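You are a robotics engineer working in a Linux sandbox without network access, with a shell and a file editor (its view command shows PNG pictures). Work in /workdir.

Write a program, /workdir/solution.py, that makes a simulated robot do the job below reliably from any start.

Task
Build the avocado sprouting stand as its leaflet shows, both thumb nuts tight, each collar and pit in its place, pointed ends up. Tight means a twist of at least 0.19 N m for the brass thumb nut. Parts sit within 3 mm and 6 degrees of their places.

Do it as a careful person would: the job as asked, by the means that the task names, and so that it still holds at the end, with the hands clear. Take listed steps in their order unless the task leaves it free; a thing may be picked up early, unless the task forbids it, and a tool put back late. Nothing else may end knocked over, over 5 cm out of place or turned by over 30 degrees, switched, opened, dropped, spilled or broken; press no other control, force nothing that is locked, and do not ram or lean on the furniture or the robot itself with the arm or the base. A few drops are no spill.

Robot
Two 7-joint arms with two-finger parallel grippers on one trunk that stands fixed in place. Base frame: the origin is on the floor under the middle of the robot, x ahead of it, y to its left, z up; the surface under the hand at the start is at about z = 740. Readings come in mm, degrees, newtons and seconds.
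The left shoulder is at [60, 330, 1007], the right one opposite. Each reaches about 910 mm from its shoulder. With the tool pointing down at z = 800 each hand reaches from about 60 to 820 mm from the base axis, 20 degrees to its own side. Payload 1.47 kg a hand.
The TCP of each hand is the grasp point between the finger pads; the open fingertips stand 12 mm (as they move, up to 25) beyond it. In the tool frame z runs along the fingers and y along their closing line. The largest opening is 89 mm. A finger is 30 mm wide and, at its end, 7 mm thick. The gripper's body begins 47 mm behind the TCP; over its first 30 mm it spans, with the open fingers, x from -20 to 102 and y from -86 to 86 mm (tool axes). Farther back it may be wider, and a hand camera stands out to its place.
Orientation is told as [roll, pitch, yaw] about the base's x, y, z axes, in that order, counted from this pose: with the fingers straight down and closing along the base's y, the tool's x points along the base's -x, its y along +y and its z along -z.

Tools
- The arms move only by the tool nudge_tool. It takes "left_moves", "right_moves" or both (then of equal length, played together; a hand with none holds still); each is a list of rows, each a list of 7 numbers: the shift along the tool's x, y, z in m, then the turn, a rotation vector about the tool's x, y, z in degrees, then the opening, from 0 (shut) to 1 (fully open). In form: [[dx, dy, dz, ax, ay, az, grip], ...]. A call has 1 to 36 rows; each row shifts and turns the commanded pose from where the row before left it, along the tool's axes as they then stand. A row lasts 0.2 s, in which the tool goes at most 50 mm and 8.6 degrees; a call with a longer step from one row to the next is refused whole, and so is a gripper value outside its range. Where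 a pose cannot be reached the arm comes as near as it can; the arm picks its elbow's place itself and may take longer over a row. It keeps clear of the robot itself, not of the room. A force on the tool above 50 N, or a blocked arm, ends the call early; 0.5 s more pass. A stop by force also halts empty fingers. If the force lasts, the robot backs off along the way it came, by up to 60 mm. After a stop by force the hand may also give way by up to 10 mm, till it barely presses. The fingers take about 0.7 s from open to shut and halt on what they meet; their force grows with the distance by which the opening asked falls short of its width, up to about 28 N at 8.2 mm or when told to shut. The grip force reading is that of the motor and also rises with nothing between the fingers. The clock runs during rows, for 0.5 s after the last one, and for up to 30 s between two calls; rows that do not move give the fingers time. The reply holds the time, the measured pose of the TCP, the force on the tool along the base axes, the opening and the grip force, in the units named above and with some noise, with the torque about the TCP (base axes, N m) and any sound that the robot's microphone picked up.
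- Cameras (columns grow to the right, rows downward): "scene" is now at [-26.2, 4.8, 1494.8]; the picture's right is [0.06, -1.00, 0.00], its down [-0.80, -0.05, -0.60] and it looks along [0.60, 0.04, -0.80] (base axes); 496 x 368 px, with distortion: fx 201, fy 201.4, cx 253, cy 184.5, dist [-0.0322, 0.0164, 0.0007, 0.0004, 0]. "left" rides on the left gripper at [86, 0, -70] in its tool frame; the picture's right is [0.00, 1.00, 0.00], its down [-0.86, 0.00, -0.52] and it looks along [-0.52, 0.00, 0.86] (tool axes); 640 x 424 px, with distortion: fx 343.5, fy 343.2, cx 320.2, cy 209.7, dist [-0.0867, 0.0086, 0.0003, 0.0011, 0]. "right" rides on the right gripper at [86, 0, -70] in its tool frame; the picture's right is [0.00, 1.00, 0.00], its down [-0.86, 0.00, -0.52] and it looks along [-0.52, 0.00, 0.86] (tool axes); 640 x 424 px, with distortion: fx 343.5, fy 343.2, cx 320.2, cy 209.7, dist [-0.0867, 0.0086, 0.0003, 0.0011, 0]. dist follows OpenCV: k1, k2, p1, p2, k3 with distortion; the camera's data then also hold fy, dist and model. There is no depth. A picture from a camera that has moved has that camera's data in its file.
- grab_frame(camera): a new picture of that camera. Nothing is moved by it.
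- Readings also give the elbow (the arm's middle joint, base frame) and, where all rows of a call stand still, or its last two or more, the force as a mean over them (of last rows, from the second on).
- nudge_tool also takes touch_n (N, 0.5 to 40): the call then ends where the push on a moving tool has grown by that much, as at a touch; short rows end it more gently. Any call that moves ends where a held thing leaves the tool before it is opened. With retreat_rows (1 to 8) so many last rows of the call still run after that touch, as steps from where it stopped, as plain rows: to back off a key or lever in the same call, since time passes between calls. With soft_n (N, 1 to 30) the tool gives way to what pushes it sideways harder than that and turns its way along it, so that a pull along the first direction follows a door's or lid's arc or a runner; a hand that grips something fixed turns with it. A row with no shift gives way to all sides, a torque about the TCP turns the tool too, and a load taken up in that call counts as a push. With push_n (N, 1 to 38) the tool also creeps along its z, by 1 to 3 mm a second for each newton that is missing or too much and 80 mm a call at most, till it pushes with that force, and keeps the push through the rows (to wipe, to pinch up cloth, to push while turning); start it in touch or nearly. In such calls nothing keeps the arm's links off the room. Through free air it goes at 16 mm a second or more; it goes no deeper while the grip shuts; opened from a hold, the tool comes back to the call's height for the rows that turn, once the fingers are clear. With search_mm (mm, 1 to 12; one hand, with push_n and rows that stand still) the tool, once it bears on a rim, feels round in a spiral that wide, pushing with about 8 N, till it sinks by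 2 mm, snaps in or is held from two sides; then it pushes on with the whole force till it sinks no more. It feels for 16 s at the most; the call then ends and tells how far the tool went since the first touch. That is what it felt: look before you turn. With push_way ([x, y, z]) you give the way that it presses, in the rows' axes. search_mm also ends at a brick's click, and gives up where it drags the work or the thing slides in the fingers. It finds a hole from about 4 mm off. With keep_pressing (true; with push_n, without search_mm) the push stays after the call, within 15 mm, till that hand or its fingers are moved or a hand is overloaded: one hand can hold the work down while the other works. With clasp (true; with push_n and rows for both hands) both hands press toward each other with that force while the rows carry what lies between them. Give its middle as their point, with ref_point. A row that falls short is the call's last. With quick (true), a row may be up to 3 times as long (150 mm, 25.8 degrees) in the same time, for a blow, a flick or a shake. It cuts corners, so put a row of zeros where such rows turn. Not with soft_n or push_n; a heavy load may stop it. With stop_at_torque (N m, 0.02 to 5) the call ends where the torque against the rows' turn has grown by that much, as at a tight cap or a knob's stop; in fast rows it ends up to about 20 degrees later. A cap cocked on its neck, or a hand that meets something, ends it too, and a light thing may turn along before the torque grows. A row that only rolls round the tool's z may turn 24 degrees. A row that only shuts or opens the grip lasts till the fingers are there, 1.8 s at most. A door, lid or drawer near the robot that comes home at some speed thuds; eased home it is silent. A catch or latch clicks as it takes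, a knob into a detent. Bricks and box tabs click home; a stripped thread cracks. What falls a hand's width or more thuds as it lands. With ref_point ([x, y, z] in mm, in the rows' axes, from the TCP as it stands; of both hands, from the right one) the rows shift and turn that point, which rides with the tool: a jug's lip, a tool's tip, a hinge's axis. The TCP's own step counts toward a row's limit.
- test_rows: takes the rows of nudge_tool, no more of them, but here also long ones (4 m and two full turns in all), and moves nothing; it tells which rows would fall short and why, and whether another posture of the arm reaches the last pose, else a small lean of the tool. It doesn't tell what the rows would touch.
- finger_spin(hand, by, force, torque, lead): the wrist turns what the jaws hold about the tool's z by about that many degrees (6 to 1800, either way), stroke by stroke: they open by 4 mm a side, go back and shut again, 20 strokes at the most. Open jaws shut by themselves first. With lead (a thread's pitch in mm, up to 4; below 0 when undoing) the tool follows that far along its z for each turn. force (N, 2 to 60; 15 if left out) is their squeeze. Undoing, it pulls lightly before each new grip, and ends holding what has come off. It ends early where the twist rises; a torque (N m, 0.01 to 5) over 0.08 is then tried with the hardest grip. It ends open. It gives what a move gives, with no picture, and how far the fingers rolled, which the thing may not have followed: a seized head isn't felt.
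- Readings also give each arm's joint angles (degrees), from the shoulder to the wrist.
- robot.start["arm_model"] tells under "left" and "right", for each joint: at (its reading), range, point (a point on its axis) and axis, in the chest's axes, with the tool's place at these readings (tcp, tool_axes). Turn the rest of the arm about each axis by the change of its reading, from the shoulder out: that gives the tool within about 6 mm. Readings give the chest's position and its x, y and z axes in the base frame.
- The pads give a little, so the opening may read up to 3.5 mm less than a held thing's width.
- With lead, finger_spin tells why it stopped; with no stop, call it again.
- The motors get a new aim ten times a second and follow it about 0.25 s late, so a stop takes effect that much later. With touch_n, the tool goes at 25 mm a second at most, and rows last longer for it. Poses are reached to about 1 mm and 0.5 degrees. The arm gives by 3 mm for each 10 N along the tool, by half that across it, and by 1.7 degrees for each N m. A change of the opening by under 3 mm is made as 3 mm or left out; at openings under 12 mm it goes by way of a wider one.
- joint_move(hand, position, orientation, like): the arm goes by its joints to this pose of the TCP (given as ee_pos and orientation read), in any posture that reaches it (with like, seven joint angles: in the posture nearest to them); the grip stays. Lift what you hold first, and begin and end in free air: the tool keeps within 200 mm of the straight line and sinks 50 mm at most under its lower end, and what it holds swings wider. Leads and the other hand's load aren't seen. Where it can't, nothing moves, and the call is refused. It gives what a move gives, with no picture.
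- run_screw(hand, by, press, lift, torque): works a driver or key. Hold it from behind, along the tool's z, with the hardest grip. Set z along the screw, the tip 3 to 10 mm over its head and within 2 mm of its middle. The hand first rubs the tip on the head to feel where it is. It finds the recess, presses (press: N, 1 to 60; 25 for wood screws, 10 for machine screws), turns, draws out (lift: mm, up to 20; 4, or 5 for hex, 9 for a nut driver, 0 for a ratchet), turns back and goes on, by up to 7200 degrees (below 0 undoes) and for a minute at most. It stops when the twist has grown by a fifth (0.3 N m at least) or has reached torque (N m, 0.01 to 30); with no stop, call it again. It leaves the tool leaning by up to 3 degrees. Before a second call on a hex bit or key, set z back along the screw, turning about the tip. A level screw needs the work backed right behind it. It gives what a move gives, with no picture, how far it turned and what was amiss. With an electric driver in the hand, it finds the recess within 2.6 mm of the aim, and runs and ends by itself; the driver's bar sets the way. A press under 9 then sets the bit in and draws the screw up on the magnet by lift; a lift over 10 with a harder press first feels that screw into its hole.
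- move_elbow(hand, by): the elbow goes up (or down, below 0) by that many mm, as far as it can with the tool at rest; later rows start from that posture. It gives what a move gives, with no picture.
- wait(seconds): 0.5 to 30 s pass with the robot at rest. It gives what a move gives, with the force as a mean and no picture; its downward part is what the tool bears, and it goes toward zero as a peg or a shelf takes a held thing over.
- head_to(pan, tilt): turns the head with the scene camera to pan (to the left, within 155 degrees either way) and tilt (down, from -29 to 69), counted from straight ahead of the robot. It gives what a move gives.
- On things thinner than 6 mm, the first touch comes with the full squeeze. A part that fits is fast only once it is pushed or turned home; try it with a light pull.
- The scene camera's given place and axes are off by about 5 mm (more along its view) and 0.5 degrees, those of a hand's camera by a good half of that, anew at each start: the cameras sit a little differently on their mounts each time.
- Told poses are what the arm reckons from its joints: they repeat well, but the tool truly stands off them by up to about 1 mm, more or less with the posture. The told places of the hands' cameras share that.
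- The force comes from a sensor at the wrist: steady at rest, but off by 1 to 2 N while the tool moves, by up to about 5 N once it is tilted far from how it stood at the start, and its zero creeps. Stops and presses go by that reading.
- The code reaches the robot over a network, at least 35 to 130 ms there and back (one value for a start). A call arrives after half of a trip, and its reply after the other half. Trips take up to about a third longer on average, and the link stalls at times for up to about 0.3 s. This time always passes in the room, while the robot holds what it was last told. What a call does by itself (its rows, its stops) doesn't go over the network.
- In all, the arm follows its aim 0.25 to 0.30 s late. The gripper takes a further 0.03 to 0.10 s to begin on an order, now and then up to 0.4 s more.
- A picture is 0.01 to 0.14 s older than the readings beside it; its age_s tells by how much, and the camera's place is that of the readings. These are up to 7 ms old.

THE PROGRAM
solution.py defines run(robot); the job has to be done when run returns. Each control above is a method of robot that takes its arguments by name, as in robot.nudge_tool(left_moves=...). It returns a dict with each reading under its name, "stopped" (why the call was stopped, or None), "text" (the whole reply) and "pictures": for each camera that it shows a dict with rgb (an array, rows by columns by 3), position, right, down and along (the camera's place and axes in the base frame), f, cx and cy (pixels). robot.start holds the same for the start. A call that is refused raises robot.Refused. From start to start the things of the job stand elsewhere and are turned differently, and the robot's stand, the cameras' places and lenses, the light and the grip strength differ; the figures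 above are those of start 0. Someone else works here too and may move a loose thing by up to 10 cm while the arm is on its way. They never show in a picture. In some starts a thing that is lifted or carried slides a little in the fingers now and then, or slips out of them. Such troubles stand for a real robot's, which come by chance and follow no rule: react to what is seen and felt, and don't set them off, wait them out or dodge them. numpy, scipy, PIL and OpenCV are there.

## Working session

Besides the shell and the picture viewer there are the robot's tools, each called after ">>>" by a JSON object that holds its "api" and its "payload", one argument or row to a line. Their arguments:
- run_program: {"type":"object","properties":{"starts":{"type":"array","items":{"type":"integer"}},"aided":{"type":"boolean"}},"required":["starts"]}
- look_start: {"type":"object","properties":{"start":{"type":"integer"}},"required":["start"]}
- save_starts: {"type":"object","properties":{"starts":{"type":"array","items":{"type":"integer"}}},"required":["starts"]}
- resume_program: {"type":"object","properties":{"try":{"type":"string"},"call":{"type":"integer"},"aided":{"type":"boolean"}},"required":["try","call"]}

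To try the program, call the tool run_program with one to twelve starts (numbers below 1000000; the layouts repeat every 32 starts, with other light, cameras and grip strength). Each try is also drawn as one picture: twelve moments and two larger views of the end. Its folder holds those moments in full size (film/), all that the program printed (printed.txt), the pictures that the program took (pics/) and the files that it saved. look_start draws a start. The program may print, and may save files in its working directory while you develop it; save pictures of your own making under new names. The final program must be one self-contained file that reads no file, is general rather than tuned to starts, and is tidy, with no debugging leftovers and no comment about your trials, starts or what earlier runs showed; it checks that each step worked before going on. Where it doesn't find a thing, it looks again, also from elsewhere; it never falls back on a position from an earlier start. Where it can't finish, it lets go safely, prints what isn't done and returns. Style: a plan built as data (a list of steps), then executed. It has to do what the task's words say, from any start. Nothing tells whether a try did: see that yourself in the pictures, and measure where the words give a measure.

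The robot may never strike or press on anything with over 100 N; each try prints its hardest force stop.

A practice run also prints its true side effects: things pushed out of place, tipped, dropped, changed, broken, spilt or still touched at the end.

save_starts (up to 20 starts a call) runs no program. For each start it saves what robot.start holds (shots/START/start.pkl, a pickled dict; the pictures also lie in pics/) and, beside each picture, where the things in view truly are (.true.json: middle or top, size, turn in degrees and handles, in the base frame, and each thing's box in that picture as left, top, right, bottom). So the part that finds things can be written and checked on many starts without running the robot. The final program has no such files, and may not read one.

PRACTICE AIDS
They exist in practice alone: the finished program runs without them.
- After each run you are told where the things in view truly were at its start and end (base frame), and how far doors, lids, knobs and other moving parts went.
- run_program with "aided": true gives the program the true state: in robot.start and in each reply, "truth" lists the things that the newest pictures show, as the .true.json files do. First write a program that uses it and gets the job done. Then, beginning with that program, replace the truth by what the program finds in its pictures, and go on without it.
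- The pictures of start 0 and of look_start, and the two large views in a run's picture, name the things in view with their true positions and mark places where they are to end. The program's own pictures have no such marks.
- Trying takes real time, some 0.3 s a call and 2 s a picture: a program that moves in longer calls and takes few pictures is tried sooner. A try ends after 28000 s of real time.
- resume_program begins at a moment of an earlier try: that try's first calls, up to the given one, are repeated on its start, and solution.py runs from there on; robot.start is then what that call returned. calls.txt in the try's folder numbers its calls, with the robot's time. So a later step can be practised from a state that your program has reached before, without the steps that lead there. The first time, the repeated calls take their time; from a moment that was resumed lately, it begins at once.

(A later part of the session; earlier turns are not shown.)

```bash
cd /workdir && cat src/80_building.py
```

```text
# ---------------------------------------------------------------- looking and handling


class Builder:
    """Carries out the steps with both hands."""

    def __init__(self, robot):
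        self.link = Link(robot)
        self.hands = [Hand(self.link, "left", 1), Hand(self.link, "right", -1)]
        self.scene = Scene()
        self.planner = Planner(self.scene, self.hands)

    # ---- getting about

    def go(self, hand, goal):
        """Take a hand to a pose by a free way, with the other hand out of it."""
        for other in self.hands:
            if other is not hand and not other.part and gap(other.aim, other.parking) > 20:
                self.travel(other, other.parking)
        if hand.cramped() and not hand.part:
            self.travel(hand, hand.rest)
            hand.reset()
        self.travel(hand, goal)

    def travel(self, hand, goal):
        stopped = hand.play(self.planner.route(hand, goal))
        self.check_grip(hand)
        miss = inverse(goal) @ hand.pose
        if stopped or np.linalg.norm(miss[:3, 3]) > 6 or np.linalg.norm(rotation_vector(miss[:3, :3])) > 3:
            raise Trouble(f"the {hand.name} hand did not get to its pose ({stopped or 'out of reach'})")

    def look_down(self, hand, x, y, z=1150.0):
        """A picture straight down from this point."""
        turn = tool_turn(180, 31)
        self.go(hand, hand.within_reach(frame((x, y, z) - turn @ CAMERA_SEAT, turn)))
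        return hand.picture()

    def overview(self, hand, shift=(0, 0)):
        return [self.look_down(hand, x + shift[0], (y + shift[1]) * hand.side)
                for x, y in ((450, 330), (740, 330), (690, 50), (450, 50))]

    def survey(self):
        """Look over the table, find the stand's base, calibrate the cameras on it and find the parts."""
        for hand in self.hands:
            hand.set_opening(FULL_OPENING)
            hand.reset()
        pictures = [picture for hand in self.hands for picture in self.overview(hand)]
        views = Views(pictures)
        self.scene.table = views.table_top()
        views.keep_within(self.scene.table, -15)
        for pose in views.find_leaflet():
            views.hide(LEAFLET.shape(self.scene.add(LEAFLET, pose).pose))
        bases = views.find_base()
        if not bases:
            raise Trouble("the stand's base is not in sight")
        base = flat(*bases[0][:2, 3], TABLE, heading(bases[0][:, 0]))
        around = []
        for hand in self.hands[::-1]:
            for twist in (-135, -45, 45, 135):
                turn = tool_turn(heading(base[:3, 3] - hand.shoulder) + 180 + twist)
                self.go(hand, hand.within_reach(frame((*base[:2, 3], 985), turn), 20))
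                around.append(hand.picture())
        mounts = [hand.mount for hand in self.hands]
        base, agreement = calibrate(around + pictures[2:4] + pictures[6:8], mounts, base)
        if agreement < 0.5:
            raise Trouble("the cameras' views of the base do not agree")
        for hand in self.hands:
            hand.aim = hand.pose
        for picture in pictures:
            picture.cache.pop("clear", None)
        self.scene.base = self.scene.add(BASE, Views(pictures + around).facing(BASE, base))
        self.scene.take_stock(pictures + around)

    def look_for(self, kind):
        """Look over the table again, from other places each time, till a part of this kind is found."""
        for shift in ((0, 0), (-60, 70), (50, -60)):
            if self.scene.loose(kind):
                return
            self.scene.take_stock([picture for hand in self.hands for picture in self.overview(hand, shift)])
        if not self.scene.loose(kind):
            raise Trouble("the part is nowhere in sight")

    # ---- taking up

    def lose(self, part, why):
        self.scene.things.remove(part)
        return Trouble(why)

    def look_at(self, hand, part):
        """Measure a loose part from close by. Gives how far it is from where it was thought to be."""
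        kind = part.kind
        spread = np.array([6, 6, 0.05, 0.01, 0.01, 4])
        if kind is RAIL or tilt(part.pose) > 3:
            spread[2:5] = 1.5
        views = self.scene.views([hand.picture()], part)
        rough, by_colour = views.fit(kind, part.pose, spread, (12, 6, 3, 2))
        pose, by_edges = views.measure(kind, rough if by_colour > 0.3 else part.pose, np.minimum(spread, 1.5))
        if by_colour < 0.15 or by_colour + by_edges < 0.95:
            raise self.lose(part, "the part is not where it was seen")
        before, part.pose = part.pose, pose
        return float(np.linalg.norm(moved(pose, (0, 0, kind.low)) - moved(before, (0, 0, kind.low))))

    def take(self, move):
        """Look at a part from close by, grip it and lift it."""
        hand, part, stance = move.hand, move.part, move.pick
        hand.asked = stance.opening
        self.go(hand, hand.within_reach(shifted(stance.tool, 55 * stance.way), 3))
        if self.look_at(hand, part) > 8:
            raise Trouble("the part has shifted")
        tool = part.pose @ flat(0, 0, 0, stance.turn) @ move.grip
        hand.way_out = stance.way
        hand.move(shifted(tool, 40 * stance.way))
        if hand.move(tool, touch_n=6) and hand.pose[2, 3] > tool[2, 3] + 2:
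            raise self.lose(part, "the fingers met something on the way down")
        if self.look_at(hand, part) > 4:
            raise Trouble("the part has shifted")
        hand.set_opening(part.kind.width - 10)
        if not hand.holds(part):
            hand.set_opening(stance.opening)
            raise self.lose(part, "the fingers did not close on the part")
        pad, planned = hand.pad(), inverse(move.grip)
        slip = inverse(pad) @ inverse(hand.pose) @ part.pose @ flat(0, 0, 0, stance.turn) @ move.grip @ pad
        free = float(part.kind.layer == "pit")
        hand.part, hand.way_out = part, None
        hand.hold = pad @ offset(as_six(slip) * (1, 0, 1, free, 1, free)) @ inverse(pad) @ planned
        hand.hold, _ = self.measure_hold(hand, hand.picture(), 1.5, 0.05, 0.05)
        part.origin = part.pose = hand.pose @ hand.hold
        hand.move(shifted(hand.aim, self.planner.rise(part, part.pose) * UP), 12.0)
        self.check_grip(hand)

    def check_grip(self, hand):
        if hand.part and not hand.holds(hand.part):
            part, hand.part = hand.part, None
            raise self.lose(part, "the part slipped out of the fingers")

    def measure_hold(self, hand, picture, level, down, pitch):
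        """Fit the held part to a picture of the hand's own camera, given how far it may have gone between the pads."""
        pad = hand.pad()
        egg = 10.0 if hand.part.kind is PITS["leafy"] else 1.0
        fit = Fit([picture], hand.part.kind.all_edges, lambda x: picture.tool @ pad @ offset(x) @ inverse(pad) @ hand.hold,
                  (level, 0.2, down, 0.15 * egg, pitch, 0.15 * egg)).pin_down(30)
        fit.x *= (1, 0, 1, egg > 1, 1, egg > 1)
        return inverse(picture.tool) @ fit.pose, fit.agreement

    def watch_hold(self, hand, picture):
        """Notice whether the held part has slid in the fingers. Gives how far."""
        kind = hand.part.kind
        sunk, agreement = self.measure_hold(hand, picture, 0.05, 5, 3)
        anyhow, better = self.measure_hold(hand, picture, 4, 5, 6)
        hold = anyhow if better > agreement + 0.06 or kind is PITS["leafy"] else sunk
        slide = float(np.linalg.norm(moved(hold, kind.cloud) - moved(hand.hold, kind.cloud), axis=1).max())
        if slide > 1.5 or kind is STAKE:
            hand.hold = hold
        return slide

    # ---- setting down

    def measure_stand(self, picture):
        base = self.scene.base
        kind = STAND if self.scene.built(RAIL) else BASE
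        pose, agreement = self.scene.views([picture], base).measure(kind, base.pose, (2, 2, 0.01, 0.01, 0.01, 0.8))
        if agreement > 0.5:
            self.scene.set_base(pose)
        return agreement

    def let_go(self, hand, stance):
        part, hand.part = hand.part, None
        part.pose = hand.pose @ hand.hold
        hand.set_opening(stance.opening)
        hand.way_out = stance.way
        self.withdraw(hand)

    def withdraw(self, hand):
        if hand.way_out is not None:
            hand.move(hand.within_reach(shifted(hand.aim, 55 * hand.way_out), 3), 20.0)
            hand.way_out = None

    def lower(self, hand, tool, step):
        """Lower the held part into its seat, feeling for each hole whose rim it meets. Gives whether it is home."""
        hand.move(shifted(tool, (step.depth + 4) * UP), 20.0)
        for _ in range(2):
            hand.move(shifted(hand.aim, (tool[2, 3] - 8 - hand.aim[2, 3]) * UP), touch_n=4)
            if hand.pose[2, 3] - tool[2, 3] < step.slack:
                return True
            hand.play([hand.aim] * 2, push_n=8, search_mm=2.5, push_way=[float(v) for v in -UP @ tool[:3, :3]])
        return hand.pose[2, 3] - tool[2, 3] < step.slack

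    def put_down(self, move):
        hand = move.hand
        spot = move.goal @ flat(0, 0, 0, move.place.turn)
        self.go(hand, shifted(spot @ inverse(hand.hold), 25 * UP))
        self.watch_hold(hand, hand.picture())
        tool = spot @ inverse(hand.hold)
        hand.move(shifted(tool, 8 * UP), 20.0)
        hand.move(shifted(tool, -5 * UP), 3.0, touch_n=3)
        self.let_go(hand, move.place)
        move.part.pose = shifted(move.part.pose, (spot[2, 3] - move.part.pose[2, 3]) * UP)

    def screw_on(self, hand, tool):
        hand.move(shifted(tool, 15 * UP), 20.0)
        hand.move(tool, touch_n=4)
        wrist = hand.joints[6]
        for _ in range(6):
            if self.link.call("finger_spin", hand=hand.name, by=1800, force=25, torque=0.25, lead=1.0)["stopped"]:
                break
        hand.aim = hand.pose
        hand.part.pose, hand.part = tool @ hand.hold, None
        hand.asked = 50
        hand.play([hand.aim] * 3 + [shifted(hand.aim, 55 * UP)])
        back = (hand.joints[6] - wrist) * hand.side
        hand.play([hand.aim @ flat(0, 0, 0, back * share) for share in (0.25, 0.5, 0.75, 1)])

    def put_in(self, move, step):
        hand, part = move.hand, move.part
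        rise = self.planner.rise(part, move.goal)

        def tool():
            return self.scene.base.pose @ step.goal @ flat(0, 0, 0, move.place.turn) @ inverse(hand.hold)

        for attempt in range(3):
            self.go(hand, shifted(tool(), rise * UP - (75 * (step.kind is RAIL), 0, 0)))
            picture = hand.picture()
            self.watch_hold(hand, picture)
            self.measure_stand(picture)
            if step.kind is RAIL:
                self.go(hand, shifted(tool(), rise * UP))
            if step.kind is NUT:
                self.screw_on(hand, tool())
                break
            if self.lower(hand, tool(), step):
                break
            hand.move(shifted(hand.aim, (tool()[2, 3] + rise - hand.aim[2, 3]) * UP), 12.0)
        else:
            raise Trouble("the part does not go into its place")
        if hand.part:
            self.let_go(hand, move.place)
        part.goal = step.goal
        self.measure_stand(hand.picture())

    def recover(self):
        """Get the hands free of whatever they were doing."""
        for hand in self.hands:
            self.withdraw(hand)
            if hand.part:
                raise Trouble("stuck with a part")

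    def carry_out(self, step):
        for _ in range(7):
            try:
                self.look_for(step.kind)
                move = self.planner.next_move(self.scene.loose(step.kind), self.scene.base.pose @ step.goal, step.kind is NUT)
                self.take(move)
                if move.final:
                    return self.put_in(move, step)
                self.put_down(move)
            except Trouble:
                self.recover()
        raise Trouble("too many attempts")
```

```bash
cd /workdir && cat src/20_picture.py src/25_colour.py
```

```text
# ---------------------------------------------------------------- pictures and edge fitting


class Picture:
    """One camera frame. Its pose follows the latest calibration: the camera's shift and turn on its mount, then the arm's offset."""

    def __init__(self, data, mount, tool=None, opening=0.0):
        self.rgb = np.asarray(data["rgb"])
        u, _, vt = np.linalg.svd(np.array([data["right"], data["down"], data["along"]], float).T)
        self.told = frame(data["position"], u @ vt)
        self.focal = np.array([data["f"], data.get("fy", data["f"])], float)
        self.centre = np.array([data["cx"], data["cy"]], float)
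        self.distortion = np.array(data.get("dist", np.zeros(5)), float)
        self.mount, self.told_tool, self.opening = mount, tool, opening
        self.smooth = cv2.GaussianBlur(self.rgb.astype(np.float32), (0, 0), 0.6)
        self.cache = {}

    @property
    def pose(self):
        return self.mounted(self.mount)

    def mounted(self, mount):
        return shifted(self.told @ offset(mount[:6]), mount[6:])

    @property
    def tool(self):
        return shifted(self.told_tool, self.mount[6:])

    @property
    def eye(self):
        return self.pose[:3, 3]

    def pixels(self, points, pose=None):
        pose = self.pose if pose is None else pose
        q = (np.asarray(points, float) - pose[:3, 3]) @ pose[:3, :3]
        depth = np.maximum(q[..., 2], 1.0)
        x, y = q[..., 0] / depth, q[..., 1] / depth
        k1, k2, p1, p2, k3 = self.distortion
        r2 = np.minimum(x * x + y * y, 3.0)
        gain = 1 + r2 * (k1 + r2 * (k2 + r2 * k3))
        bent = np.stack([x * gain + 2 * p1 * x * y + p2 * (r2 + 2 * x * x),
                         y * gain + p1 * (r2 + 2 * y * y) + 2 * p2 * x * y], -1)
        return bent * self.focal + self.centre

    def rays(self, pixels):
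        pixels = np.asarray(pixels, float)
        plain = cv2.undistortPointsIter(((pixels - self.centre) / self.focal).reshape(-1, 1, 2), np.eye(3),
                                        self.distortion, None, None, (3, 30, 1e-7)).reshape(-1, 2)
        return unit(np.c_[plain, np.ones(len(plain))] @ self.pose[:3, :3].T).reshape(pixels.shape[:-1] + (3,))

    def on_level(self, pixels, z):
        rays = self.rays(pixels)
        return self.eye + rays * ((z - self.eye[2]) / np.minimum(rays[..., 2], -0.02))[..., None]

    def sample(self, image, pixels, outside=0.0):
        pixels = np.clip(pixels, -1e4, 1e4).astype(np.float32)
        if not pixels.size:
            return np.zeros(pixels.shape[:-1] + image.shape[2:], np.float32)
        grid = pixels if pixels.ndim == 3 else pixels.reshape(1, -1, 2)
        values = cv2.remap(image, grid[..., 0], grid[..., 1], cv2.INTER_LINEAR, borderValue=outside)
        return values.reshape(pixels.shape[:-1] + image.shape[2:])

    def cover(self, pieces, grow=0):
        """The mask of what convex pieces, given by their corner points, cover."""
        mask = np.zeros(self.rgb.shape[:2], np.uint8)
        pose = self.pose
        for points in pieces:
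            points = points[(points - pose[:3, 3]) @ pose[:3, 2] > 12]
            if len(points) > 2:
                corners = np.clip(self.pixels(points, pose), -3000, 3000) * 16
                cv2.fillConvexPoly(mask, cv2.convexHull(corners.astype(np.int32)), 1, shift=4)
        return cv2.dilate(mask, np.ones((2 * grow + 1,) * 2, np.uint8)) > 0

    @property
    def clear(self):
        """1 where neither the fingers nor the picture's border are in the way."""
        if "clear" not in self.cache:
            mask = np.zeros(self.rgb.shape[:2], np.float32)
            mask[3:-3, 3:-3] = 1
            mask[self.cover([moved(self.tool, p) for p in finger_pieces(self.opening)], 4)] = 0
            self.cache["clear"] = mask
        return self.cache["clear"]

    def layer(self, name):
        if name not in self.cache:
            self.cache[name] = LAYERS[name](self).astype(np.float32)
        return self.cache[name]


class Edges:
    """Points on a model's edges (in its own frame), their directions, and the layer that is high to their left."""

    def __init__(self, points, tangents, layer):
        self.points, self.tangents, self.layer = points, tangents, layer

    def where(self, keep):
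        return Edges(self.points[keep], self.tangents[keep], self.layer)


def loop_edges(corners, layer, spacing=2.0, trim=0.0, inward=True):
    """Edges along a closed loop that runs anticlockwise as the camera sees it."""
    corners = corners if inward else corners[::-1]
    points, tangents = [], []
    for a, b in zip(corners, np.roll(corners, -1, 0)):
        length = np.linalg.norm(b - a)
        if length > 2 * trim + 1e-6:
            count = max(1, int((length - 2 * trim) / spacing))
            along = trim + (np.arange(count) + 0.5) / count * (length - 2 * trim)
            points.append(a + np.outer(along / length, b - a))
            tangents.append(np.tile((b - a) / length, (count, 1)))
    if not points:
        return Edges(np.zeros((0, 3)), np.zeros((0, 3)), layer)
    return Edges(np.vstack(points), np.vstack(tangents), layer)


def outline_edges(picture, pose, pieces, spacing=2.0):
    """The silhouette of a body made of convex pieces, each given as (corner points, layer)."""
    to_camera = inverse(picture.pose) @ pose

    def plain(points):
        q = moved(to_camera, points)
        return (1000 * q[:, :2] / np.maximum(q[:, 2:], 1.0)).astype(np.float32)

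    hulls = [points[cv2.convexHull(plain(points), clockwise=True, returnPoints=False)[:, 0]] for points, _ in pieces]
    result = []
    for index, (hull, (_, layer)) in enumerate(zip(hulls, pieces)):
        if layer is None:
            continue
        edges = loop_edges(hull, layer, spacing)
        keep = np.ones(len(edges.points), bool)
        for other in hulls[:index] + hulls[index + 1:]:
            a = plain(other)
            along = unit(np.roll(a, -1, 0) - a)
            apart = plain(edges.points)[:, None] - a
            keep &= (along[:, 0] * apart[..., 1] - along[:, 1] * apart[..., 0]).max(1) > 5
        result.append(edges.where(keep))
    return result


class Scan:
    """How much it looks like an edge, step by step across each point of a model's edges in one picture."""

    def __init__(self, picture, pose, edge_sets, reach, clear=None):
        self.picture = picture
        self.steps = np.arange(-reach - 3.0, reach + 3.01, 0.5)
        self.points = np.vstack([np.zeros((0, 3))] + [edges.points for edges in edge_sets])
        tangents = np.vstack([np.zeros((0, 3))] + [edges.tangents for edges in edge_sets])
        layers = np.array([edges.layer for edges in edge_sets for _ in edges.points], str)
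        self.at = picture.pixels(moved(pose, self.points))
        along = unit(picture.pixels(moved(pose, self.points + 0.2 * tangents)) - self.at)
        self.normals = np.c_[-along[:, 1], along[:, 0]]
        lines = self.at[:, None] + self.steps[:, None] * self.normals[:, None]
        free = picture.sample(picture.clear if clear is None else clear, lines) > 0.99
        self.usable = ndimage.minimum_filter1d(free, 9, axis=1) & (np.abs(self.steps) <= reach)
        self.usable &= self.usable[:, [len(self.steps) // 2]]
        colours = picture.sample(picture.smooth, lines)
        self.slope = np.linalg.norm(ndimage.gaussian_filter1d(colours, 1.2, 1, 1), axis=2)
        contrast = np.linalg.norm(ndimage.gaussian_filter1d(np.log(colours + 15), 1.2, 1, 1), axis=2)
        ridge = np.maximum(contrast - 0.8 * ndimage.uniform_filter1d(contrast, 13, axis=1), 0)
        self.sharp = self.usable * ridge / (ridge + 0.015)
        self.fall = self.sharp.copy()
        for layer in set(layers) - {"any"}:
            values = picture.sample(picture.layer(layer), lines[layers == layer])
            self.fall[layers == layer] = -7 * ndimage.gaussian_filter1d(values, 2.0, 1, 1) * self.usable[layers == layer]

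    def shifts(self, pose, camera=None):
        """How far across its edge each point lies at another pose."""
        return np.sum((self.picture.pixels(moved(pose, self.points), camera) - self.at) * self.normals, 1)


class Matches(Scan):
    """Where a model's edge points were found in one picture: where their layer falls or, by_sharpness, at any sharp change."""

    def __init__(self, picture, pose, edge_sets, reach, clear=None, by_sharpness=False):
        super().__init__(picture, pose, edge_sets, reach, clear)
        self.offered = int(self.usable.any(1).sum())
        evidence = self.sharp if by_sharpness else self.fall
        rows, columns = np.arange(len(self.at)), np.arange(len(self.steps))
        best = np.argmax(np.minimum(evidence, 1.0 + 0.1 * evidence) * (1 - 0.3 * (self.steps / reach) ** 2), 1)
        peak = np.clip(np.argmax(self.slope * (np.abs(columns - best[:, None]) <= 2), 1), 1, len(columns) - 2)
        before, top, after = (self.slope[rows, peak + k] for k in (-1, 0, 1))
        found = self.steps[peak] + 0.5 * np.clip(0.5 * (after - before) / np.maximum(2 * top - before - after, 1e-6), -1, 1)
        weights = ramp(evidence[rows, best], *((0.2, 0.8) if by_sharpness else (0.1, 0.5)))
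        self.points, self.at, self.normals, self.found, self.weights = (
            values[weights > 0] for values in (self.points, self.at, self.normals, found, weights))

    def residuals(self, pose, scale, camera=None):
        """Robust residuals: far misses count for little."""
        misses = self.shifts(pose, camera) - self.found
        return np.sign(misses) * np.sqrt(self.weights * np.log1p((misses / scale) ** 2)) * scale

    def support(self, pose):
        return float(np.sum((np.abs(self.shifts(pose) - self.found) < 1.2) * np.minimum(2 * self.weights, 1)))


class Fit:
    """A pose, place(x), to be fitted to pictures, with x expected within spread of zero."""

    def __init__(self, pictures, edges_of, place, spread, masks=None):
        self.views = list(zip(pictures, masks or [None] * len(pictures)))
        self.edges_of, self.place, self.spread = edges_of, place, np.asarray(spread, float)
        self.x = np.zeros(len(spread))
        self.agreement = 0.0

    @property
    def pose(self):
        return self.place(self.x)

    def follow(self, reaches, by_sharpness=False):
        """Draw the edges to the nearest matches, within ever fewer pixels."""
        for reach in reaches:
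            pose = self.pose
            matches = [Matches(p, pose, self.edges_of(p, pose), reach, mask, by_sharpness) for p, mask in self.views]

            def residuals(x):
                trial = self.place(x)
                return np.concatenate([m.residuals(trial, max(0.6, reach / 4)) for m in matches] + [x / self.spread])

            self.x = least_squares(residuals, self.x, x_scale=self.spread, max_nfev=12).x
        self.agreement = sum(m.support(self.pose) for m in matches) / max(sum(m.offered for m in matches), 25)
        return self

    def explore(self, reach, share):
        """Try very many poses within a share of the spread and go to the one that has most edges on its side."""
        pose, dice = self.pose, np.random.default_rng(0)
        scans = [Scan(p, pose, self.edges_of(p, pose), reach, mask) for p, mask in self.views]
        used = np.concatenate([scan.usable.any(1) for scan in scans])
        evidence = np.vstack([scan.sharp * (0.6 + 0.4 * np.clip(scan.fall, -1, 1)) for scan in scans])[used]
        rates = np.array([np.concatenate([scan.shifts(self.place(self.x + 0.05 * step)) for scan in scans])[used] / 0.05
                          for step in np.diag(self.spread)], np.float32)
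        rows, middle = np.arange(len(evidence)), evidence.shape[1] // 2
        best, scatter = np.zeros((1, len(self.x))), share
        for blur in (4.0, 2.5, 1.5, 0.8):
            trials = np.vstack([best, best[dice.integers(len(best), size=2500)] + scatter * dice.normal(size=(2500, len(self.x)))])
            columns = np.clip(2 * trials.astype(np.float32) @ rates + (middle + 0.5), 0, 2 * middle).astype(int)
            scores = (ndimage.gaussian_filter1d(evidence, blur, 1)[rows, columns].sum(1) * math.sqrt(1 + blur * blur / 4)
                      - 0.004 * len(rows) * np.sum((trials + self.x / self.spread) ** 2, 1))
            best, scatter = trials[np.argsort(-scores)[:40]], scatter / 3
        self.x = self.x + best[0] * self.spread
        return self

    def pin_down(self, reach=24):
        return self.explore(reach, 1.0).explore(8, 0.25).follow((1.5, 1.5), by_sharpness=True)
# ---------------------------------------------------------------- colours


def ramp(values, zero, one):
    return np.clip((values - zero) / (one - zero), 0.0, 1.0)


def tone(picture):
    """Redness, blueness and lightness (all logarithmic), counted from the table top's colour in this picture."""
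    logs = np.log(picture.smooth + 8)
    values = np.dstack([logs[..., 0] - logs[..., 1], logs[..., 2] - logs[..., 1], logs[..., 1]])
    rows, columns = np.mgrid[2:values.shape[0]:5, 2:values.shape[1]:5]
    spots = picture.on_level(np.dstack([columns, rows]), TABLE)
    some = cv2.blur(values, (3, 3))[rows, columns]
    grey = ((np.abs(some[..., :2] - (-0.01, -0.04)).max(2) < 0.14) & (picture.clear[rows, columns] > 0)
            & (some[..., 2] > math.log(55)) & (some[..., 2] < math.log(240)))
    near = grey & (spots[..., 0] > 240) & (spots[..., 0] < 800) & (np.abs(spots[..., 1]) < 560)
    some = some[near if near.sum() > 150 else grey]
    if len(some) < 20:
        return values - (-0.01, -0.04, 5.0)
    counts, reds, blues = np.histogram2d(some[:, 0], some[:, 1], 50, [[-0.25, 0.25]] * 2)
    i, j = np.unravel_index(ndimage.gaussian_filter(counts, 1.5).argmax(), counts.shape)
    return values - np.median(some[np.hypot(some[:, 0] - reds[i] - 0.005, some[:, 1] - blues[j] - 0.005) < 0.04], 0)


def by_tone(rule):
    return lambda picture: rule(*cv2.split(picture.layer("tone")))


LAYERS = {
    "tone": tone,
    "dark": by_tone(lambda red, blue, light: -1.5 * light),
    "black": by_tone(lambda red, blue, light: ramp(light, -0.5, -1.1)),
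    "warm": by_tone(lambda red, blue, light: ramp(red, 0.02, 0.2)),
    "walnut": by_tone(lambda red, blue, light: ramp(red, 0.06, 0.18) * ramp(blue + 0.9 * red, -0.14, -0.05)
                      * ramp(light, 0.25, 0.0)),
    "pine": by_tone(lambda red, blue, light: ramp(blue, -0.12, -0.24) * ramp(blue, -0.7, -0.55)
                    * ramp(blue + 1.3 * red, 0.03, -0.04) * ramp(red, -0.02, 0.04)),
    "paper": by_tone(lambda red, blue, light: cv2.morphologyEx(ramp(light, 0.08, 0.32) * ramp(blue, -0.25, -0.15),
                                                               cv2.MORPH_CLOSE, np.ones((5, 5)))),
    "table": by_tone(lambda red, blue, light: ramp(np.hypot(red, 0.6 * blue), 0.1, 0.06) * ramp(light, -0.7, -0.5)),
    "brass": by_tone(lambda red, blue, light: ramp(blue, -0.35, -0.7) * ramp(red, -0.05, 0.03)),
    "yellow": by_tone(lambda red, blue, light: ramp(blue, -0.35, -0.65) * ramp(red, -0.05, 0.03)),
    "teal": by_tone(lambda red, blue, light: ramp(red, -0.15, -0.42) * ramp(blue, -0.3, -0.15)),
    "white": by_tone(lambda red, blue, light: ramp(light, -0.05, 0.3) * ramp(np.hypot(red - 0.02, blue + 0.03), 0.17, 0.09)),
    "glass": by_tone(lambda red, blue, light: ramp(-red - 0.6 * blue, 0.005, 0.08) * ramp(-red - 0.6 * blue, 0.35, 0.25)
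                     * ramp(red, 0.06, 0.02)),
    "pit": by_tone(lambda red, blue, light: ramp(red, 0.2, 0.34) * ramp(blue, -0.22, -0.34) * ramp(blue, -0.75, -0.6)),
    "stem": by_tone(lambda red, blue, light: ramp(red, 0.12, 0.04) * ramp(blue, -0.08, -0.3) * ramp(light, 0.1, -0.15)),
    "root": by_tone(lambda red, blue, light: ramp(blue, -0.06, -0.16) * ramp(light, -0.4, -0.1) * ramp(red, 0.2, 0.14)),
    "bamboo": by_tone(lambda red, blue, light: ramp(blue, -0.15, -0.5)),
}
```

```bash
cd /workdir && cat src/30_models.py src/35_calibration.py src/40_finding.py
```

```text
# ---------------------------------------------------------------- shapes


def finger_reach(opening):
    """How far the fingertips stand beyond the TCP; they swing forward on their links as they close."""
    return math.sqrt(55.0 ** 2 - (opening / 2 - 8.9) ** 2) - 30.0


def finger_pieces(opening, spacing=1e9):
    """The fingers as convex pieces in the tool's frame."""
    tip, inner = finger_reach(opening) - 1.5, opening / 2
    pieces = [lattice((-15, 15), (inner, inner + 7), (tip - 38, tip), spacing),
              lattice((-12, 12), (inner + 7, inner + 13), (tip - 40, tip - 10), spacing),
              lattice((-15, 15), (inner + 3, inner + 20), (tip - 54, tip - 35), spacing),
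              lattice((-10, 10), (inner + 16, inner + 34), (tip - 66, tip - 44), 2 * spacing),
              lattice((-9, 9), (inner + 30, inner + 46), (tip - 84, tip - 56), 2 * spacing)]
    return pieces + [p * (1, -1, 1) for p in pieces]


GRIPPER_BODY = np.vstack([lattice((-21, 28), (-52, 52), (-80, -47), 14), lattice((-38, 38), (-52, 52), (-160, -80), 25),
                          lattice((-58, -33), (-20, 20), (-120, -82), 14), lattice((74, 110), (-16, 16), (-100, -62), 14),
                          lattice((38, 74), (-6, 6), (-122, -92), 16)]
                         + [ring(46, z, count=12) for z in (-180, -210, -240, -270)])


@functools.lru_cache(maxsize=None)
def gripper_cloud(opening):
    return np.vstack(finger_pieces(opening, 8) + [GRIPPER_BODY])


def drum(radius, low, high, centre=(0.0, 0.0)):
    return np.vstack([ring(radius, low, centre), ring(radius, high, centre)])


def block(half_x, half_y, low, high, centre=(0.0, 0.0)):
    return np.vstack([rectangle(half_x, half_y, low, centre), rectangle(half_x, half_y, high, centre)])


class Solid:
    """An upright cylinder (one half size) or box (two) that the grippers keep clear of."""

    def __init__(self, halves, low, high, seat=np.eye(4)):
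        self.halves = np.atleast_1d(np.array(halves, float))
        self.half_height = (high - low) / 2
        self.seat = seat @ frame((0, 0, (low + high) / 2))
        self.corners = moved(self.seat, block(self.halves[0], self.halves[-1], -self.half_height, self.half_height))

    def distance(self, points, pose):
        return float(self.distances(points, pose).min())

    def distances(self, points, pose):
        """How far each point is from this solid; below zero if inside."""
        q = np.abs(moved(inverse(pose @ self.seat), points))
        sides = np.linalg.norm(q[:, :2], axis=1, keepdims=True) if len(self.halves) == 1 else q[:, :2]
        beyond = np.c_[sides - self.halves, q[:, 2] - self.half_height]
        return np.linalg.norm(np.maximum(beyond, 0), axis=1) + np.minimum(beyond.max(1), 0)

    def cloud(self):
        h = self.half_height
        if len(self.halves) == 2:
            return moved(self.seat, lattice(*[(-half, half) for half in self.halves], (-h, h), 14))
        rings = [ring(self.halves[0], z, count=4 + int(self.halves[0] / 2)) for z in np.linspace(-h, h, 2 + int(h / 8))]
        return moved(self.seat, np.vstack(rings))


def creases(half_x, half_y, low, high):
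    """The twelve edges of a box."""
    foot, top = rectangle(half_x, half_y, low), rectangle(half_x, half_y, high)
    return [loop_edges(foot, "any", 3.0), loop_edges(top, "any", 3.0)] + [
        loop_edges(np.array(ends), "any", 6.0) for ends in zip(foot, top)]


def circle(radius, z, centre=(0.0, 0.0)):
    return loop_edges(ring(radius, z, centre, 72 if radius > 8 else 24), "any", 5.0)


class Kind:
    """What a sort of thing looks like and how it is held.

    pieces: its convex pieces, each with the colour layer that shows it (or None).
    solids: the room that it takes up.
    slices: (height, half sizes) of level cuts through it, to find it by.
    lines: its creases and rims.
    rims: outlines of dark holes in its upper face. bores: (radius, from, to, centre) of holes to see through.
    width: its width between the pads. low: the height on it that the fingers reach down to.
    sides: in how many turns about its axis it is the same (0 if round).
    """

    def __init__(self, pieces, solids, slices=(), lines=(), rims=(), bores=(), width=0.0, low=0.0, sides=0, spacing=1.5,
                 layer=None):
        self.pieces, self.solids, self.slices, self.lines, self.rims, self.bores = pieces, solids, slices, lines, rims, bores
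        self.width, self.low, self.sides, self.spacing = width, low, sides, spacing
        self.layer = layer or pieces[0][1]
        self.height = max(points[:, 2].max() for points, _ in pieces)
        self.cloud = np.vstack([solid.cloud() for solid in solids])
        self.middle = PIT_BELLY if self.layer == "pit" else (pieces[0][0][:, 2].min() + pieces[0][0][:, 2].max()) / 2

    def lying(self):
        """Its pose on its side, pointing along x, with its middle over the origin."""
        return frame((-self.middle, 0, self.width / 2), rotation((0, 90, 0)))

    def shape(self, pose):
        return [moved(pose, points) for points, _ in self.pieces]

    def outline(self, picture, pose):
        edges = outline_edges(picture, pose, self.pieces, self.spacing)
        eye = moved(inverse(pose), picture.eye)
        for corners in self.rims:
            if eye[2] > corners[0, 2] + 15:
                edges.append(loop_edges(corners, "dark", 1.0, 1.5 if len(corners) == 4 else 0.0))
        for radius, low, high, centre in self.bores:
            bore = loop_edges(ring(radius, high, centre, 48), self.layer, 4.0, inward=False)
            wall_in_view = np.sum((bore.points[:, :2] - centre) * (eye - bore.points)[:, :2], 1) < 0
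            bore.points[wall_in_view, 2] = low
            through = bore.points + (eye - bore.points) * ((low + high - 2 * bore.points[:, 2:]) / (eye[2] - bore.points[:, 2:]))
            edges.append(bore.where(np.linalg.norm(through[:, :2] - centre, axis=1) < radius))
        return edges

    def all_edges(self, picture, pose):
        """Its outline, with the creases and rims that it does not hide itself."""
        edges, eye = self.outline(picture, pose), moved(inverse(pose), picture.eye)
        for line in self.lines:
            sight = line.points + np.geomspace(2, 120, 16)[:, None, None] * unit(eye - line.points)
            depths = np.min([solid.distances(sight.reshape(-1, 3), np.eye(4)) for solid in self.solids], 0)
            edges.append(line.where((depths.reshape(sight.shape[:2]) > -0.5).all(0) | (self.layer == "glass")))
        return edges


def collar_kind(colour):
    return Kind([(drum(28, SPIGOT, COLLAR_HEIGHT), colour), (drum(19.5, 0, SPIGOT), None)],
                [Solid(28, SPIGOT, COLLAR_HEIGHT), Solid(19.5, 0, SPIGOT)], [(15, 27)],
                [circle(28, COLLAR_HEIGHT), circle(28, SPIGOT), circle(22, COLLAR_HEIGHT)], width=56, low=3.5)


def pit_kind(root, stem, leaves):
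    pieces = [(np.vstack([ring(radius, z, count=24) for z, radius in PIT_PROFILE]), "pit")]
    solids = [Solid(12, 0, 6), Solid(17.5, 6, 27), Solid(12, 27, 43)]
    if stem:
        pieces += [(drum(2, -root, 0), "root"), (drum(1.8, 43, 43 + stem), "stem")]
        solids += [Solid(4, -root, 0), Solid(4, 43, 43 + stem)]
    if leaves:
        solids.append(Solid(leaves, 43 + stem, 63 + stem))
    return Kind(pieces, solids, [(PIT_BELLY, 16)], width=35, low=PIT_BELLY - 4)


def board_kind(half_x, half_y, height, layer="pine", circles=(), **more):
    return Kind([(block(half_x, half_y, 0, height), layer)], [Solid((half_x, half_y), 0, height)], [(height, (half_x, half_y))],
                creases(half_x, half_y, 0, height) + [circle(radius, height, centre) for radius, centre in circles],
                **{"sides": 2, "spacing": 3.0, **more})


VASE_HOLES = [(BORE, (x, 0)) for x in (-VASE_X, 0, VASE_X)]
LEAFLET_FACE = frame((0, -10, 0), rotation((-28, 0, 0)))
LEAFLET = Kind([(moved(LEAFLET_FACE, block(210, 0.5, 0, 297)), "paper")],
               [Solid((210, 4), 0, 297, LEAFLET_FACE), Solid((190, 70), 0, 100, frame((0, 115, 0)))],
               [(0, (210, 10))], sides=1, spacing=6.0)
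REST = board_kind(141, 39, 6)
REST.solids += [Solid((5, 39), 6, 17.5, frame((x, 0, 0))) for x in (-110, 110)]
HOLDER = board_kind(48, 20, 20)
RACK = board_kind(100, 25.5, 52)
BASE = board_kind(147, 42, BASE_HEIGHT, "walnut", VASE_HOLES, width=84, low=3, sides=1,
                  rims=[rectangle(7.25, 7.25, BASE_HEIGHT, (x, 0)) for x in (-POST_X, POST_X)]
                  + [ring(3.5, BASE_HEIGHT, STAKE_SPOT, 16)])
RAIL = board_kind(145, 30, RAIL_THICKNESS, "walnut", VASE_HOLES + [(3.5, at) for at in (STAKE_SPOT, (-POST_X, 0), (POST_X, 0))],
                  width=60, low=1.5, sides=1, bores=[(radius, 0, RAIL_THICKNESS, centre) for radius, centre in VASE_HOLES])
STAND = Kind([*BASE.pieces, (block(145, 30, RAIL_Z, RAIL_TOP), "walnut")], [*BASE.solids, Solid((145, 30), RAIL_Z, RAIL_TOP)],
             BASE.slices, BASE.lines + [Edges(line.points + RAIL_Z * UP, line.tangents, "any") for line in RAIL.lines[:-2]],
             bores=[(radius, RAIL_Z, RAIL_TOP, centre) for radius, centre in VASE_HOLES], sides=1, spacing=3.0)
POST = Kind([(block(9.8, 9.8, TENON, POST_SHOULDER), "dark"), (block(6.8, 6.8, 1, TENON), "any"),
             (drum(3, POST_SHOULDER, POST_HEIGHT), "any")],
            [Solid((7, 7), 0, TENON), Solid((10, 10), TENON, POST_SHOULDER), Solid(3, POST_SHOULDER, POST_HEIGHT)],
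            [(30, 10), (50, 10), (68, 10)], creases(9.8, 9.8, TENON, POST_SHOULDER), width=20, low=48, sides=4, layer="walnut")
NUT = Kind([(np.vstack([drum(12, 3.6, 14.8), ring(11, 16)]), "brass")], [Solid(12, 0, 16)], [(14, 12)], width=24, low=3.5)
VASE = Kind([(drum(23, 0, VASE_HEIGHT), "glass")], [Solid(23, 0, VASE_HEIGHT)], [(5, 22), (50, 22), (97, 22)],
            [circle(23, VASE_HEIGHT)], width=46, low=78, spacing=2.5)
STAKE = Kind([(drum(3, 0, STAKE_LENGTH), "bamboo")], [Solid(3, 0, STAKE_LENGTH)], [], [circle(3, 0), circle(3, STAKE_LENGTH)],
             width=6, low=176, spacing=2.5)
COLLARS = {colour: collar_kind(colour) for colour in ("white", "teal", "yellow")}
PITS = {"bare": pit_kind(0, 0, 0), "sprouted": pit_kind(26, 22, 0), "leafy": pit_kind(39, 58, 23)}
# ---------------------------------------------------------------- calibration


def fingertip_edges(opening):
    """The edges of the open fingers that a hand's camera sees against the table."""
    tip = finger_reach(opening) - 1.8
    share = np.linspace(0, 1, 12)[:, None]
    edges = []
    for side in (1, -1):
        y = side * opening / 2
        for ends in (((-14.1, y, tip - 22), (-14.1, y, tip - 4)), ((-10, y, tip), (11, y, tip)),
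                     ((15, y + side * 1.5, tip), (15, y + side * 5, tip))):
            a, b = np.array(ends[::-side], float)
            edges.append(Edges(a + share * (b - a), np.tile(unit(b - a), (len(share), 1)), "black"))
    return edges


def calibrate(pictures, mounts, base):
    """Fit both hands' mounts to their own fingers and to the stand's base. Gives the base's pose and the share of edges that agree."""
    everywhere = np.ones(pictures[0].rgb.shape[:2], np.float32)
    sides = [int(picture.mount is mounts[1]) for picture in pictures]
    spread = np.r_[np.tile([3, 3, 6, 0.4, 0.4, 0.4, 1, 1, 1.5], 2), 10, 10, 3, np.full(3 * len(pictures), 0.3)]
    x = np.r_[mounts[0], mounts[1], np.zeros(len(spread) - 18)]

    def bases(y):
        return [shifted(base @ flat(y[18], y[19], 0, y[20]), slack) for slack in y[21:].reshape(-1, 3)]

    for finger_range, base_range in ((30, 0), (12, 12), (6, 6), (3, 3), (2, 2)):
        fingers = [Matches(p, p.tool, fingertip_edges(p.opening), finger_range, everywhere) for p in pictures]
        boards = [Matches(p, pose, BASE.outline(p, pose) if base_range else [], max(base_range, 1))
                  for p, pose in zip(pictures, bases(x))]

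        def residuals(y):
            terms = [y / spread]
            for picture, side, finger, board, pose in zip(pictures, sides, fingers, boards, bases(y)):
                mount = y[9 * side:9 * side + 9]
                camera = picture.mounted(mount)
                terms.append(0.7 * finger.residuals(shifted(picture.told_tool, mount[6:]), max(1.0, finger_range / 3), camera))
                terms.append(board.residuals(pose, max(0.5, base_range / 4), camera))
            return np.concatenate(terms)

        x = least_squares(residuals, x, x_scale=spread, max_nfev=8).x
        mounts[0][:], mounts[1][:] = x[:9], x[9:18]
        for picture in pictures:
            picture.cache.pop("clear", None)
    agreement = sum(m.support(pose) for m, pose in zip(boards, bases(x))) / max(sum(m.offered for m in boards), 100)
    return base @ flat(x[18], x[19], 0, x[20]), agreement
# ---------------------------------------------------------------- finding things

BOARD_YAWS = np.arange(0, 180, 4)


def second(pair):
    return pair[1]


def best_of(fits, least):
    """A list with the best pose, if its merit is enough."""
    return [pose for pose, merit in sorted(fits, key=second)[-1:] if merit > least]


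class Views:
    """A set of pictures, laid out over a stretch of the table to find things in."""

    CELL = 3.0

    def __init__(self, pictures, xs=(250, 1010), ys=(-600, 660), screens=()):
        self.pictures, self.screens = pictures, screens
        self.masks = [picture.clear.copy() for picture in pictures]
        self.spots = np.stack(np.meshgrid(np.arange(*xs, self.CELL), np.arange(*ys, self.CELL), indexing="ij"), -1)
        self.allowed = np.ones(self.spots.shape[:2], bool)

    def table_top(self):
        """The corners of the table's top, which is the widest grey stretch in view."""
        total, weight = self.level("table", TABLE)
        labels, _ = ndimage.label(ndimage.binary_opening(total > 0.6 * weight + 0.1, iterations=4))
        widest = labels == np.bincount(labels[labels > 0], minlength=2).argmax()
        if widest.sum() < 1000:
            raise Trouble("the table's top is not in view")
        return cv2.convexHull(self.spots[widest].astype(np.float32))[:, 0]

    def keep_within(self, corners, margin):
        along = unit(np.roll(corners, -1, 0) - corners)
        apart = self.spots[:, :, None] - corners
        self.allowed &= (along[:, 0] * apart[..., 1] - along[:, 1] * apart[..., 0]).min(2) > margin

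    def hide(self, pieces):
        """Leave out what these pieces cover."""
        for picture, mask in zip(self.pictures, self.masks):
            mask[picture.cover(pieces, 2)] = 0

    def level(self, layer, z):
        """A layer's mean over the pictures as if all lay at height z, and where it is seen at all."""
        points = np.dstack([self.spots, np.full(self.spots.shape[:2], z)])
        total, count = np.zeros((2,) + points.shape[:2], np.float32)
        for picture, mask in zip(self.pictures, self.masks):
            pixels = picture.pixels(points)
            seen = picture.sample(mask, pixels)
            total += seen * picture.sample(picture.layer(layer), pixels)
            count += seen
        weight = np.minimum(count, 2)
        return total / np.maximum(count, 1e-3) * weight, weight

    def fill(self, level, halves, yaw, band):
        """At each spot the layer's mean within a disc or rectangle there, or else in a band around it."""
        halves = np.atleast_1d(halves)
        steps = np.arange(-int(np.linalg.norm(halves + 10) / self.CELL), int(np.linalg.norm(halves + 10) / self.CELL) + 1)
        q = np.abs(np.dstack(np.meshgrid(steps, steps, indexing="ij")) * self.CELL @ rotation((0, 0, yaw))[:2, :2])
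        beyond = np.linalg.norm(q, axis=2) - halves[0] if len(halves) == 1 else (q - halves).max(2)
        kernel = ((beyond > 3) & (beyond < 10) if band else beyond < -2).astype(np.float32)
        total, weight = (cv2.filter2D(part, -1, kernel / kernel.sum(), borderType=cv2.BORDER_CONSTANT) for part in level)
        return (total + 0.1 * band) / (weight + 0.2)

    def guesses(self, kind, foot, count, yaws=(0,)):
        """The likeliest places of a thing that stands upright at this height, each as (score, pose)."""
        levels = [self.level(kind.layer, foot + z) for z, _ in kind.slices]
        scores = np.array([np.min([self.fill(level, halves, yaw, False) for level, (_, halves) in zip(levels, kind.slices)], 0)
                           - self.fill(levels[-1], kind.slices[-1][1], yaw, True) for yaw in yaws])
        best, turn = scores.max(0) * self.allowed, scores.argmax(0)
        found = []
        while len(found) < count and best.max() > 0.15:
            at = np.unravel_index(best.argmax(), best.shape)
            found.append((float(best[at]), flat(*self.spots[at], foot, yaws[turn[at]])))
            best[np.linalg.norm(self.spots - self.spots[at], axis=2) < 1.6 * np.min(kind.slices[0][1])] = 0
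        return found

    def mean(self, layer, points):
        """A layer's mean at each point over the pictures that show it."""
        pixels = [picture.pixels(points) for picture in self.pictures]
        seen = np.array([p.sample(mask, at) for p, mask, at in zip(self.pictures, self.masks, pixels)])
        values = np.array([p.sample(p.layer(layer), at) for p, at in zip(self.pictures, pixels)])
        return (seen * values).sum(0) / (seen.sum(0) + 0.2)

    def unscreened(self, edge_sets, picture, pose):
        """A thing's edges, but for those that other things screen from the camera."""
        points = moved(pose, np.vstack([edges.points for edges in edge_sets]))
        sight = (points + np.arange(8, 260, 5.0)[:, None, None] * unit(picture.eye - points)).reshape(-1, 3)
        x, y, z = np.ascontiguousarray(sight.T)
        free = np.ones(len(sight), bool)
        for thing in self.screens:
            for solid, (low, high) in zip(thing.kind.solids, thing.bounds()):
                near = (x > low[0] - 2) & (x < high[0] + 2) & (y > low[1] - 2) & (y < high[1] + 2) & (z < high[2] + 2)
                if near.any():
                    free[near] &= solid.distances(sight[near], thing.pose) > 2
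        free = free.reshape(-1, max(len(points), 1)).all(0)[:len(points)]
        ends = np.cumsum([len(edges.points) for edges in edge_sets])
        return [edges.where(keep) for edges, keep in zip(edge_sets, np.split(free, ends))]

    def fitting(self, kind, edges_of, pose, spread):
        """A fit of a thing near a pose, in the nearest pictures that show it; spread is in the robot's axes."""
        middle = moved(pose, (0, 0, kind.middle))

        def place(x):
            trial = frame(middle) @ offset(x) @ frame(-middle) @ pose
            return trial if kind.sides else frame(trial[:3, 3], swing(pose[:3, 2], trial[:3, 2]) @ pose[:3, :3])

        showing = [i for i, p in enumerate(self.pictures) if p.sample(p.clear, p.pixels(moved(pose, kind.cloud))).mean() > 0.1]
        showing = sorted(showing or [0], key=lambda i: np.linalg.norm(self.pictures[i].eye - middle))[:5]
        return Fit([self.pictures[i] for i in showing], lambda picture, at: self.unscreened(edges_of(picture, at), picture, at),
                   place, spread, [self.masks[i] for i in showing])

    def fit(self, kind, pose, spread=(10, 10, 0.3, 0.01, 0.01, 10), reaches=(8, 4, 2)):
        """Fit a thing's outline near a pose. Gives the pose and the share of edges that agree."""
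        fit = self.fitting(kind, kind.outline, pose, spread).follow(reaches)
        return fit.pose, fit.agreement

    def measure(self, kind, pose, spread):
        """Like fit, but finely, by all of the thing's edges."""
        fit = self.fitting(kind, kind.all_edges, pose, spread).pin_down()
        return fit.pose, fit.agreement

    def find(self, kind, foot=TABLE, count=1, yaws=(0,), least=0.24, **fitting):
        """The poses of up to so many upright things of a kind, as far as their outlines bear them out."""
        fits = []
        for score, guess in self.guesses(kind, foot, count + 3, yaws):
            turns = (0, 30, 60) if kind.sides == 4 else (0,)
            pose, agreement = max((self.fit(kind, guess @ flat(0, 0, 0, yaw), **fitting) for yaw in turns), key=second)
            fits.append((pose, score * math.sqrt(agreement)))
        found = []
        for pose, merit in sorted(fits, key=second, reverse=True):
            if merit > least and all(gap(pose, other) > kind.width - 4 for other in found):
                found.append(pose)
        return found[:count]

    def facing(self, kind, pose):
        """A board's pose, turned end for end if its stake hole lies on the other side."""

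        def contrast(trial):
            hole, around = (self.mean("dark", moved(trial, ring(radius, kind.height, STAKE_SPOT, 12))) for radius in (2, 6.5))
            return np.abs(hole - np.median(around)).mean()

        return max((pose, pose @ flat(0, 0, 0, 180)), key=contrast)

    def find_leaflet(self):
        return self.find(LEAFLET, yaws=np.arange(-110, -69, 2), spread=(30, 30, 0.3, 0.01, 0.01, 10), reaches=(24, 12, 6, 3), least=0.1)

    def find_base(self):
        return [self.facing(BASE, pose) for pose in self.find(BASE, yaws=BOARD_YAWS, spread=(10, 10, 1, 0.01, 0.01, 10))]

    def find_rail(self):
        """The rail may lie aslant on other things."""
        fits = [self.fit(RAIL, guess @ frame(turn=rotation((roll, 0, 0))), (10, 10, 10, 10, 10, 10), (12, 6, 3, 2))
                for _, guess in self.guesses(RAIL, TABLE + 10, 2, BOARD_YAWS) for roll in (0, -20, 20)]
        return [self.facing(RAIL, pose) for pose in best_of(fits, 0.4)]

    def find_rack(self):
        """The rack is told by the two pits that stand in it."""
        pits = self.find(PITS["bare"], TABLE + RACK_SEATS["bare"][2], 3)
        guesses = [flat(*pit[:2, 3], TABLE, heading(other[:3, 3] - pit[:3, 3])) @ frame((-RACK_SEATS["bare"][0], 0, 0))
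                   for pit in pits for other in pits if 50 < gap(pit, other) < 70]
        return best_of([self.fit(RACK, guess) for guess in guesses], 0.3)

    def find_lying_pit(self, kind):
        """A pit on its side, with its leaves to tell which way it points."""
        fits = []
        for score, guess in self.guesses(kind, TABLE, 3):
            belly = moved(guess, (0, 0, PIT_BELLY))
            stem, root = np.linspace(30, kind.height - PIT_BELLY + 10, 16)[:, None], np.linspace(-50, -22, 8)[:, None]
            yaw = max(range(0, 360, 3), key=lambda yaw: self.mean("stem", belly + stem * compass(yaw)).sum()
                      + self.mean("root", belly + root * compass(yaw)).sum())
            pose = frame(belly - PIT_BELLY * compass(yaw), swing(UP, compass(yaw)))
            pose, agreement = self.fit(kind, pose, (10, 10, 5, 8, 8, 8))
            fits.append((pose, score * agreement))
        return best_of(fits, 0.2)
```

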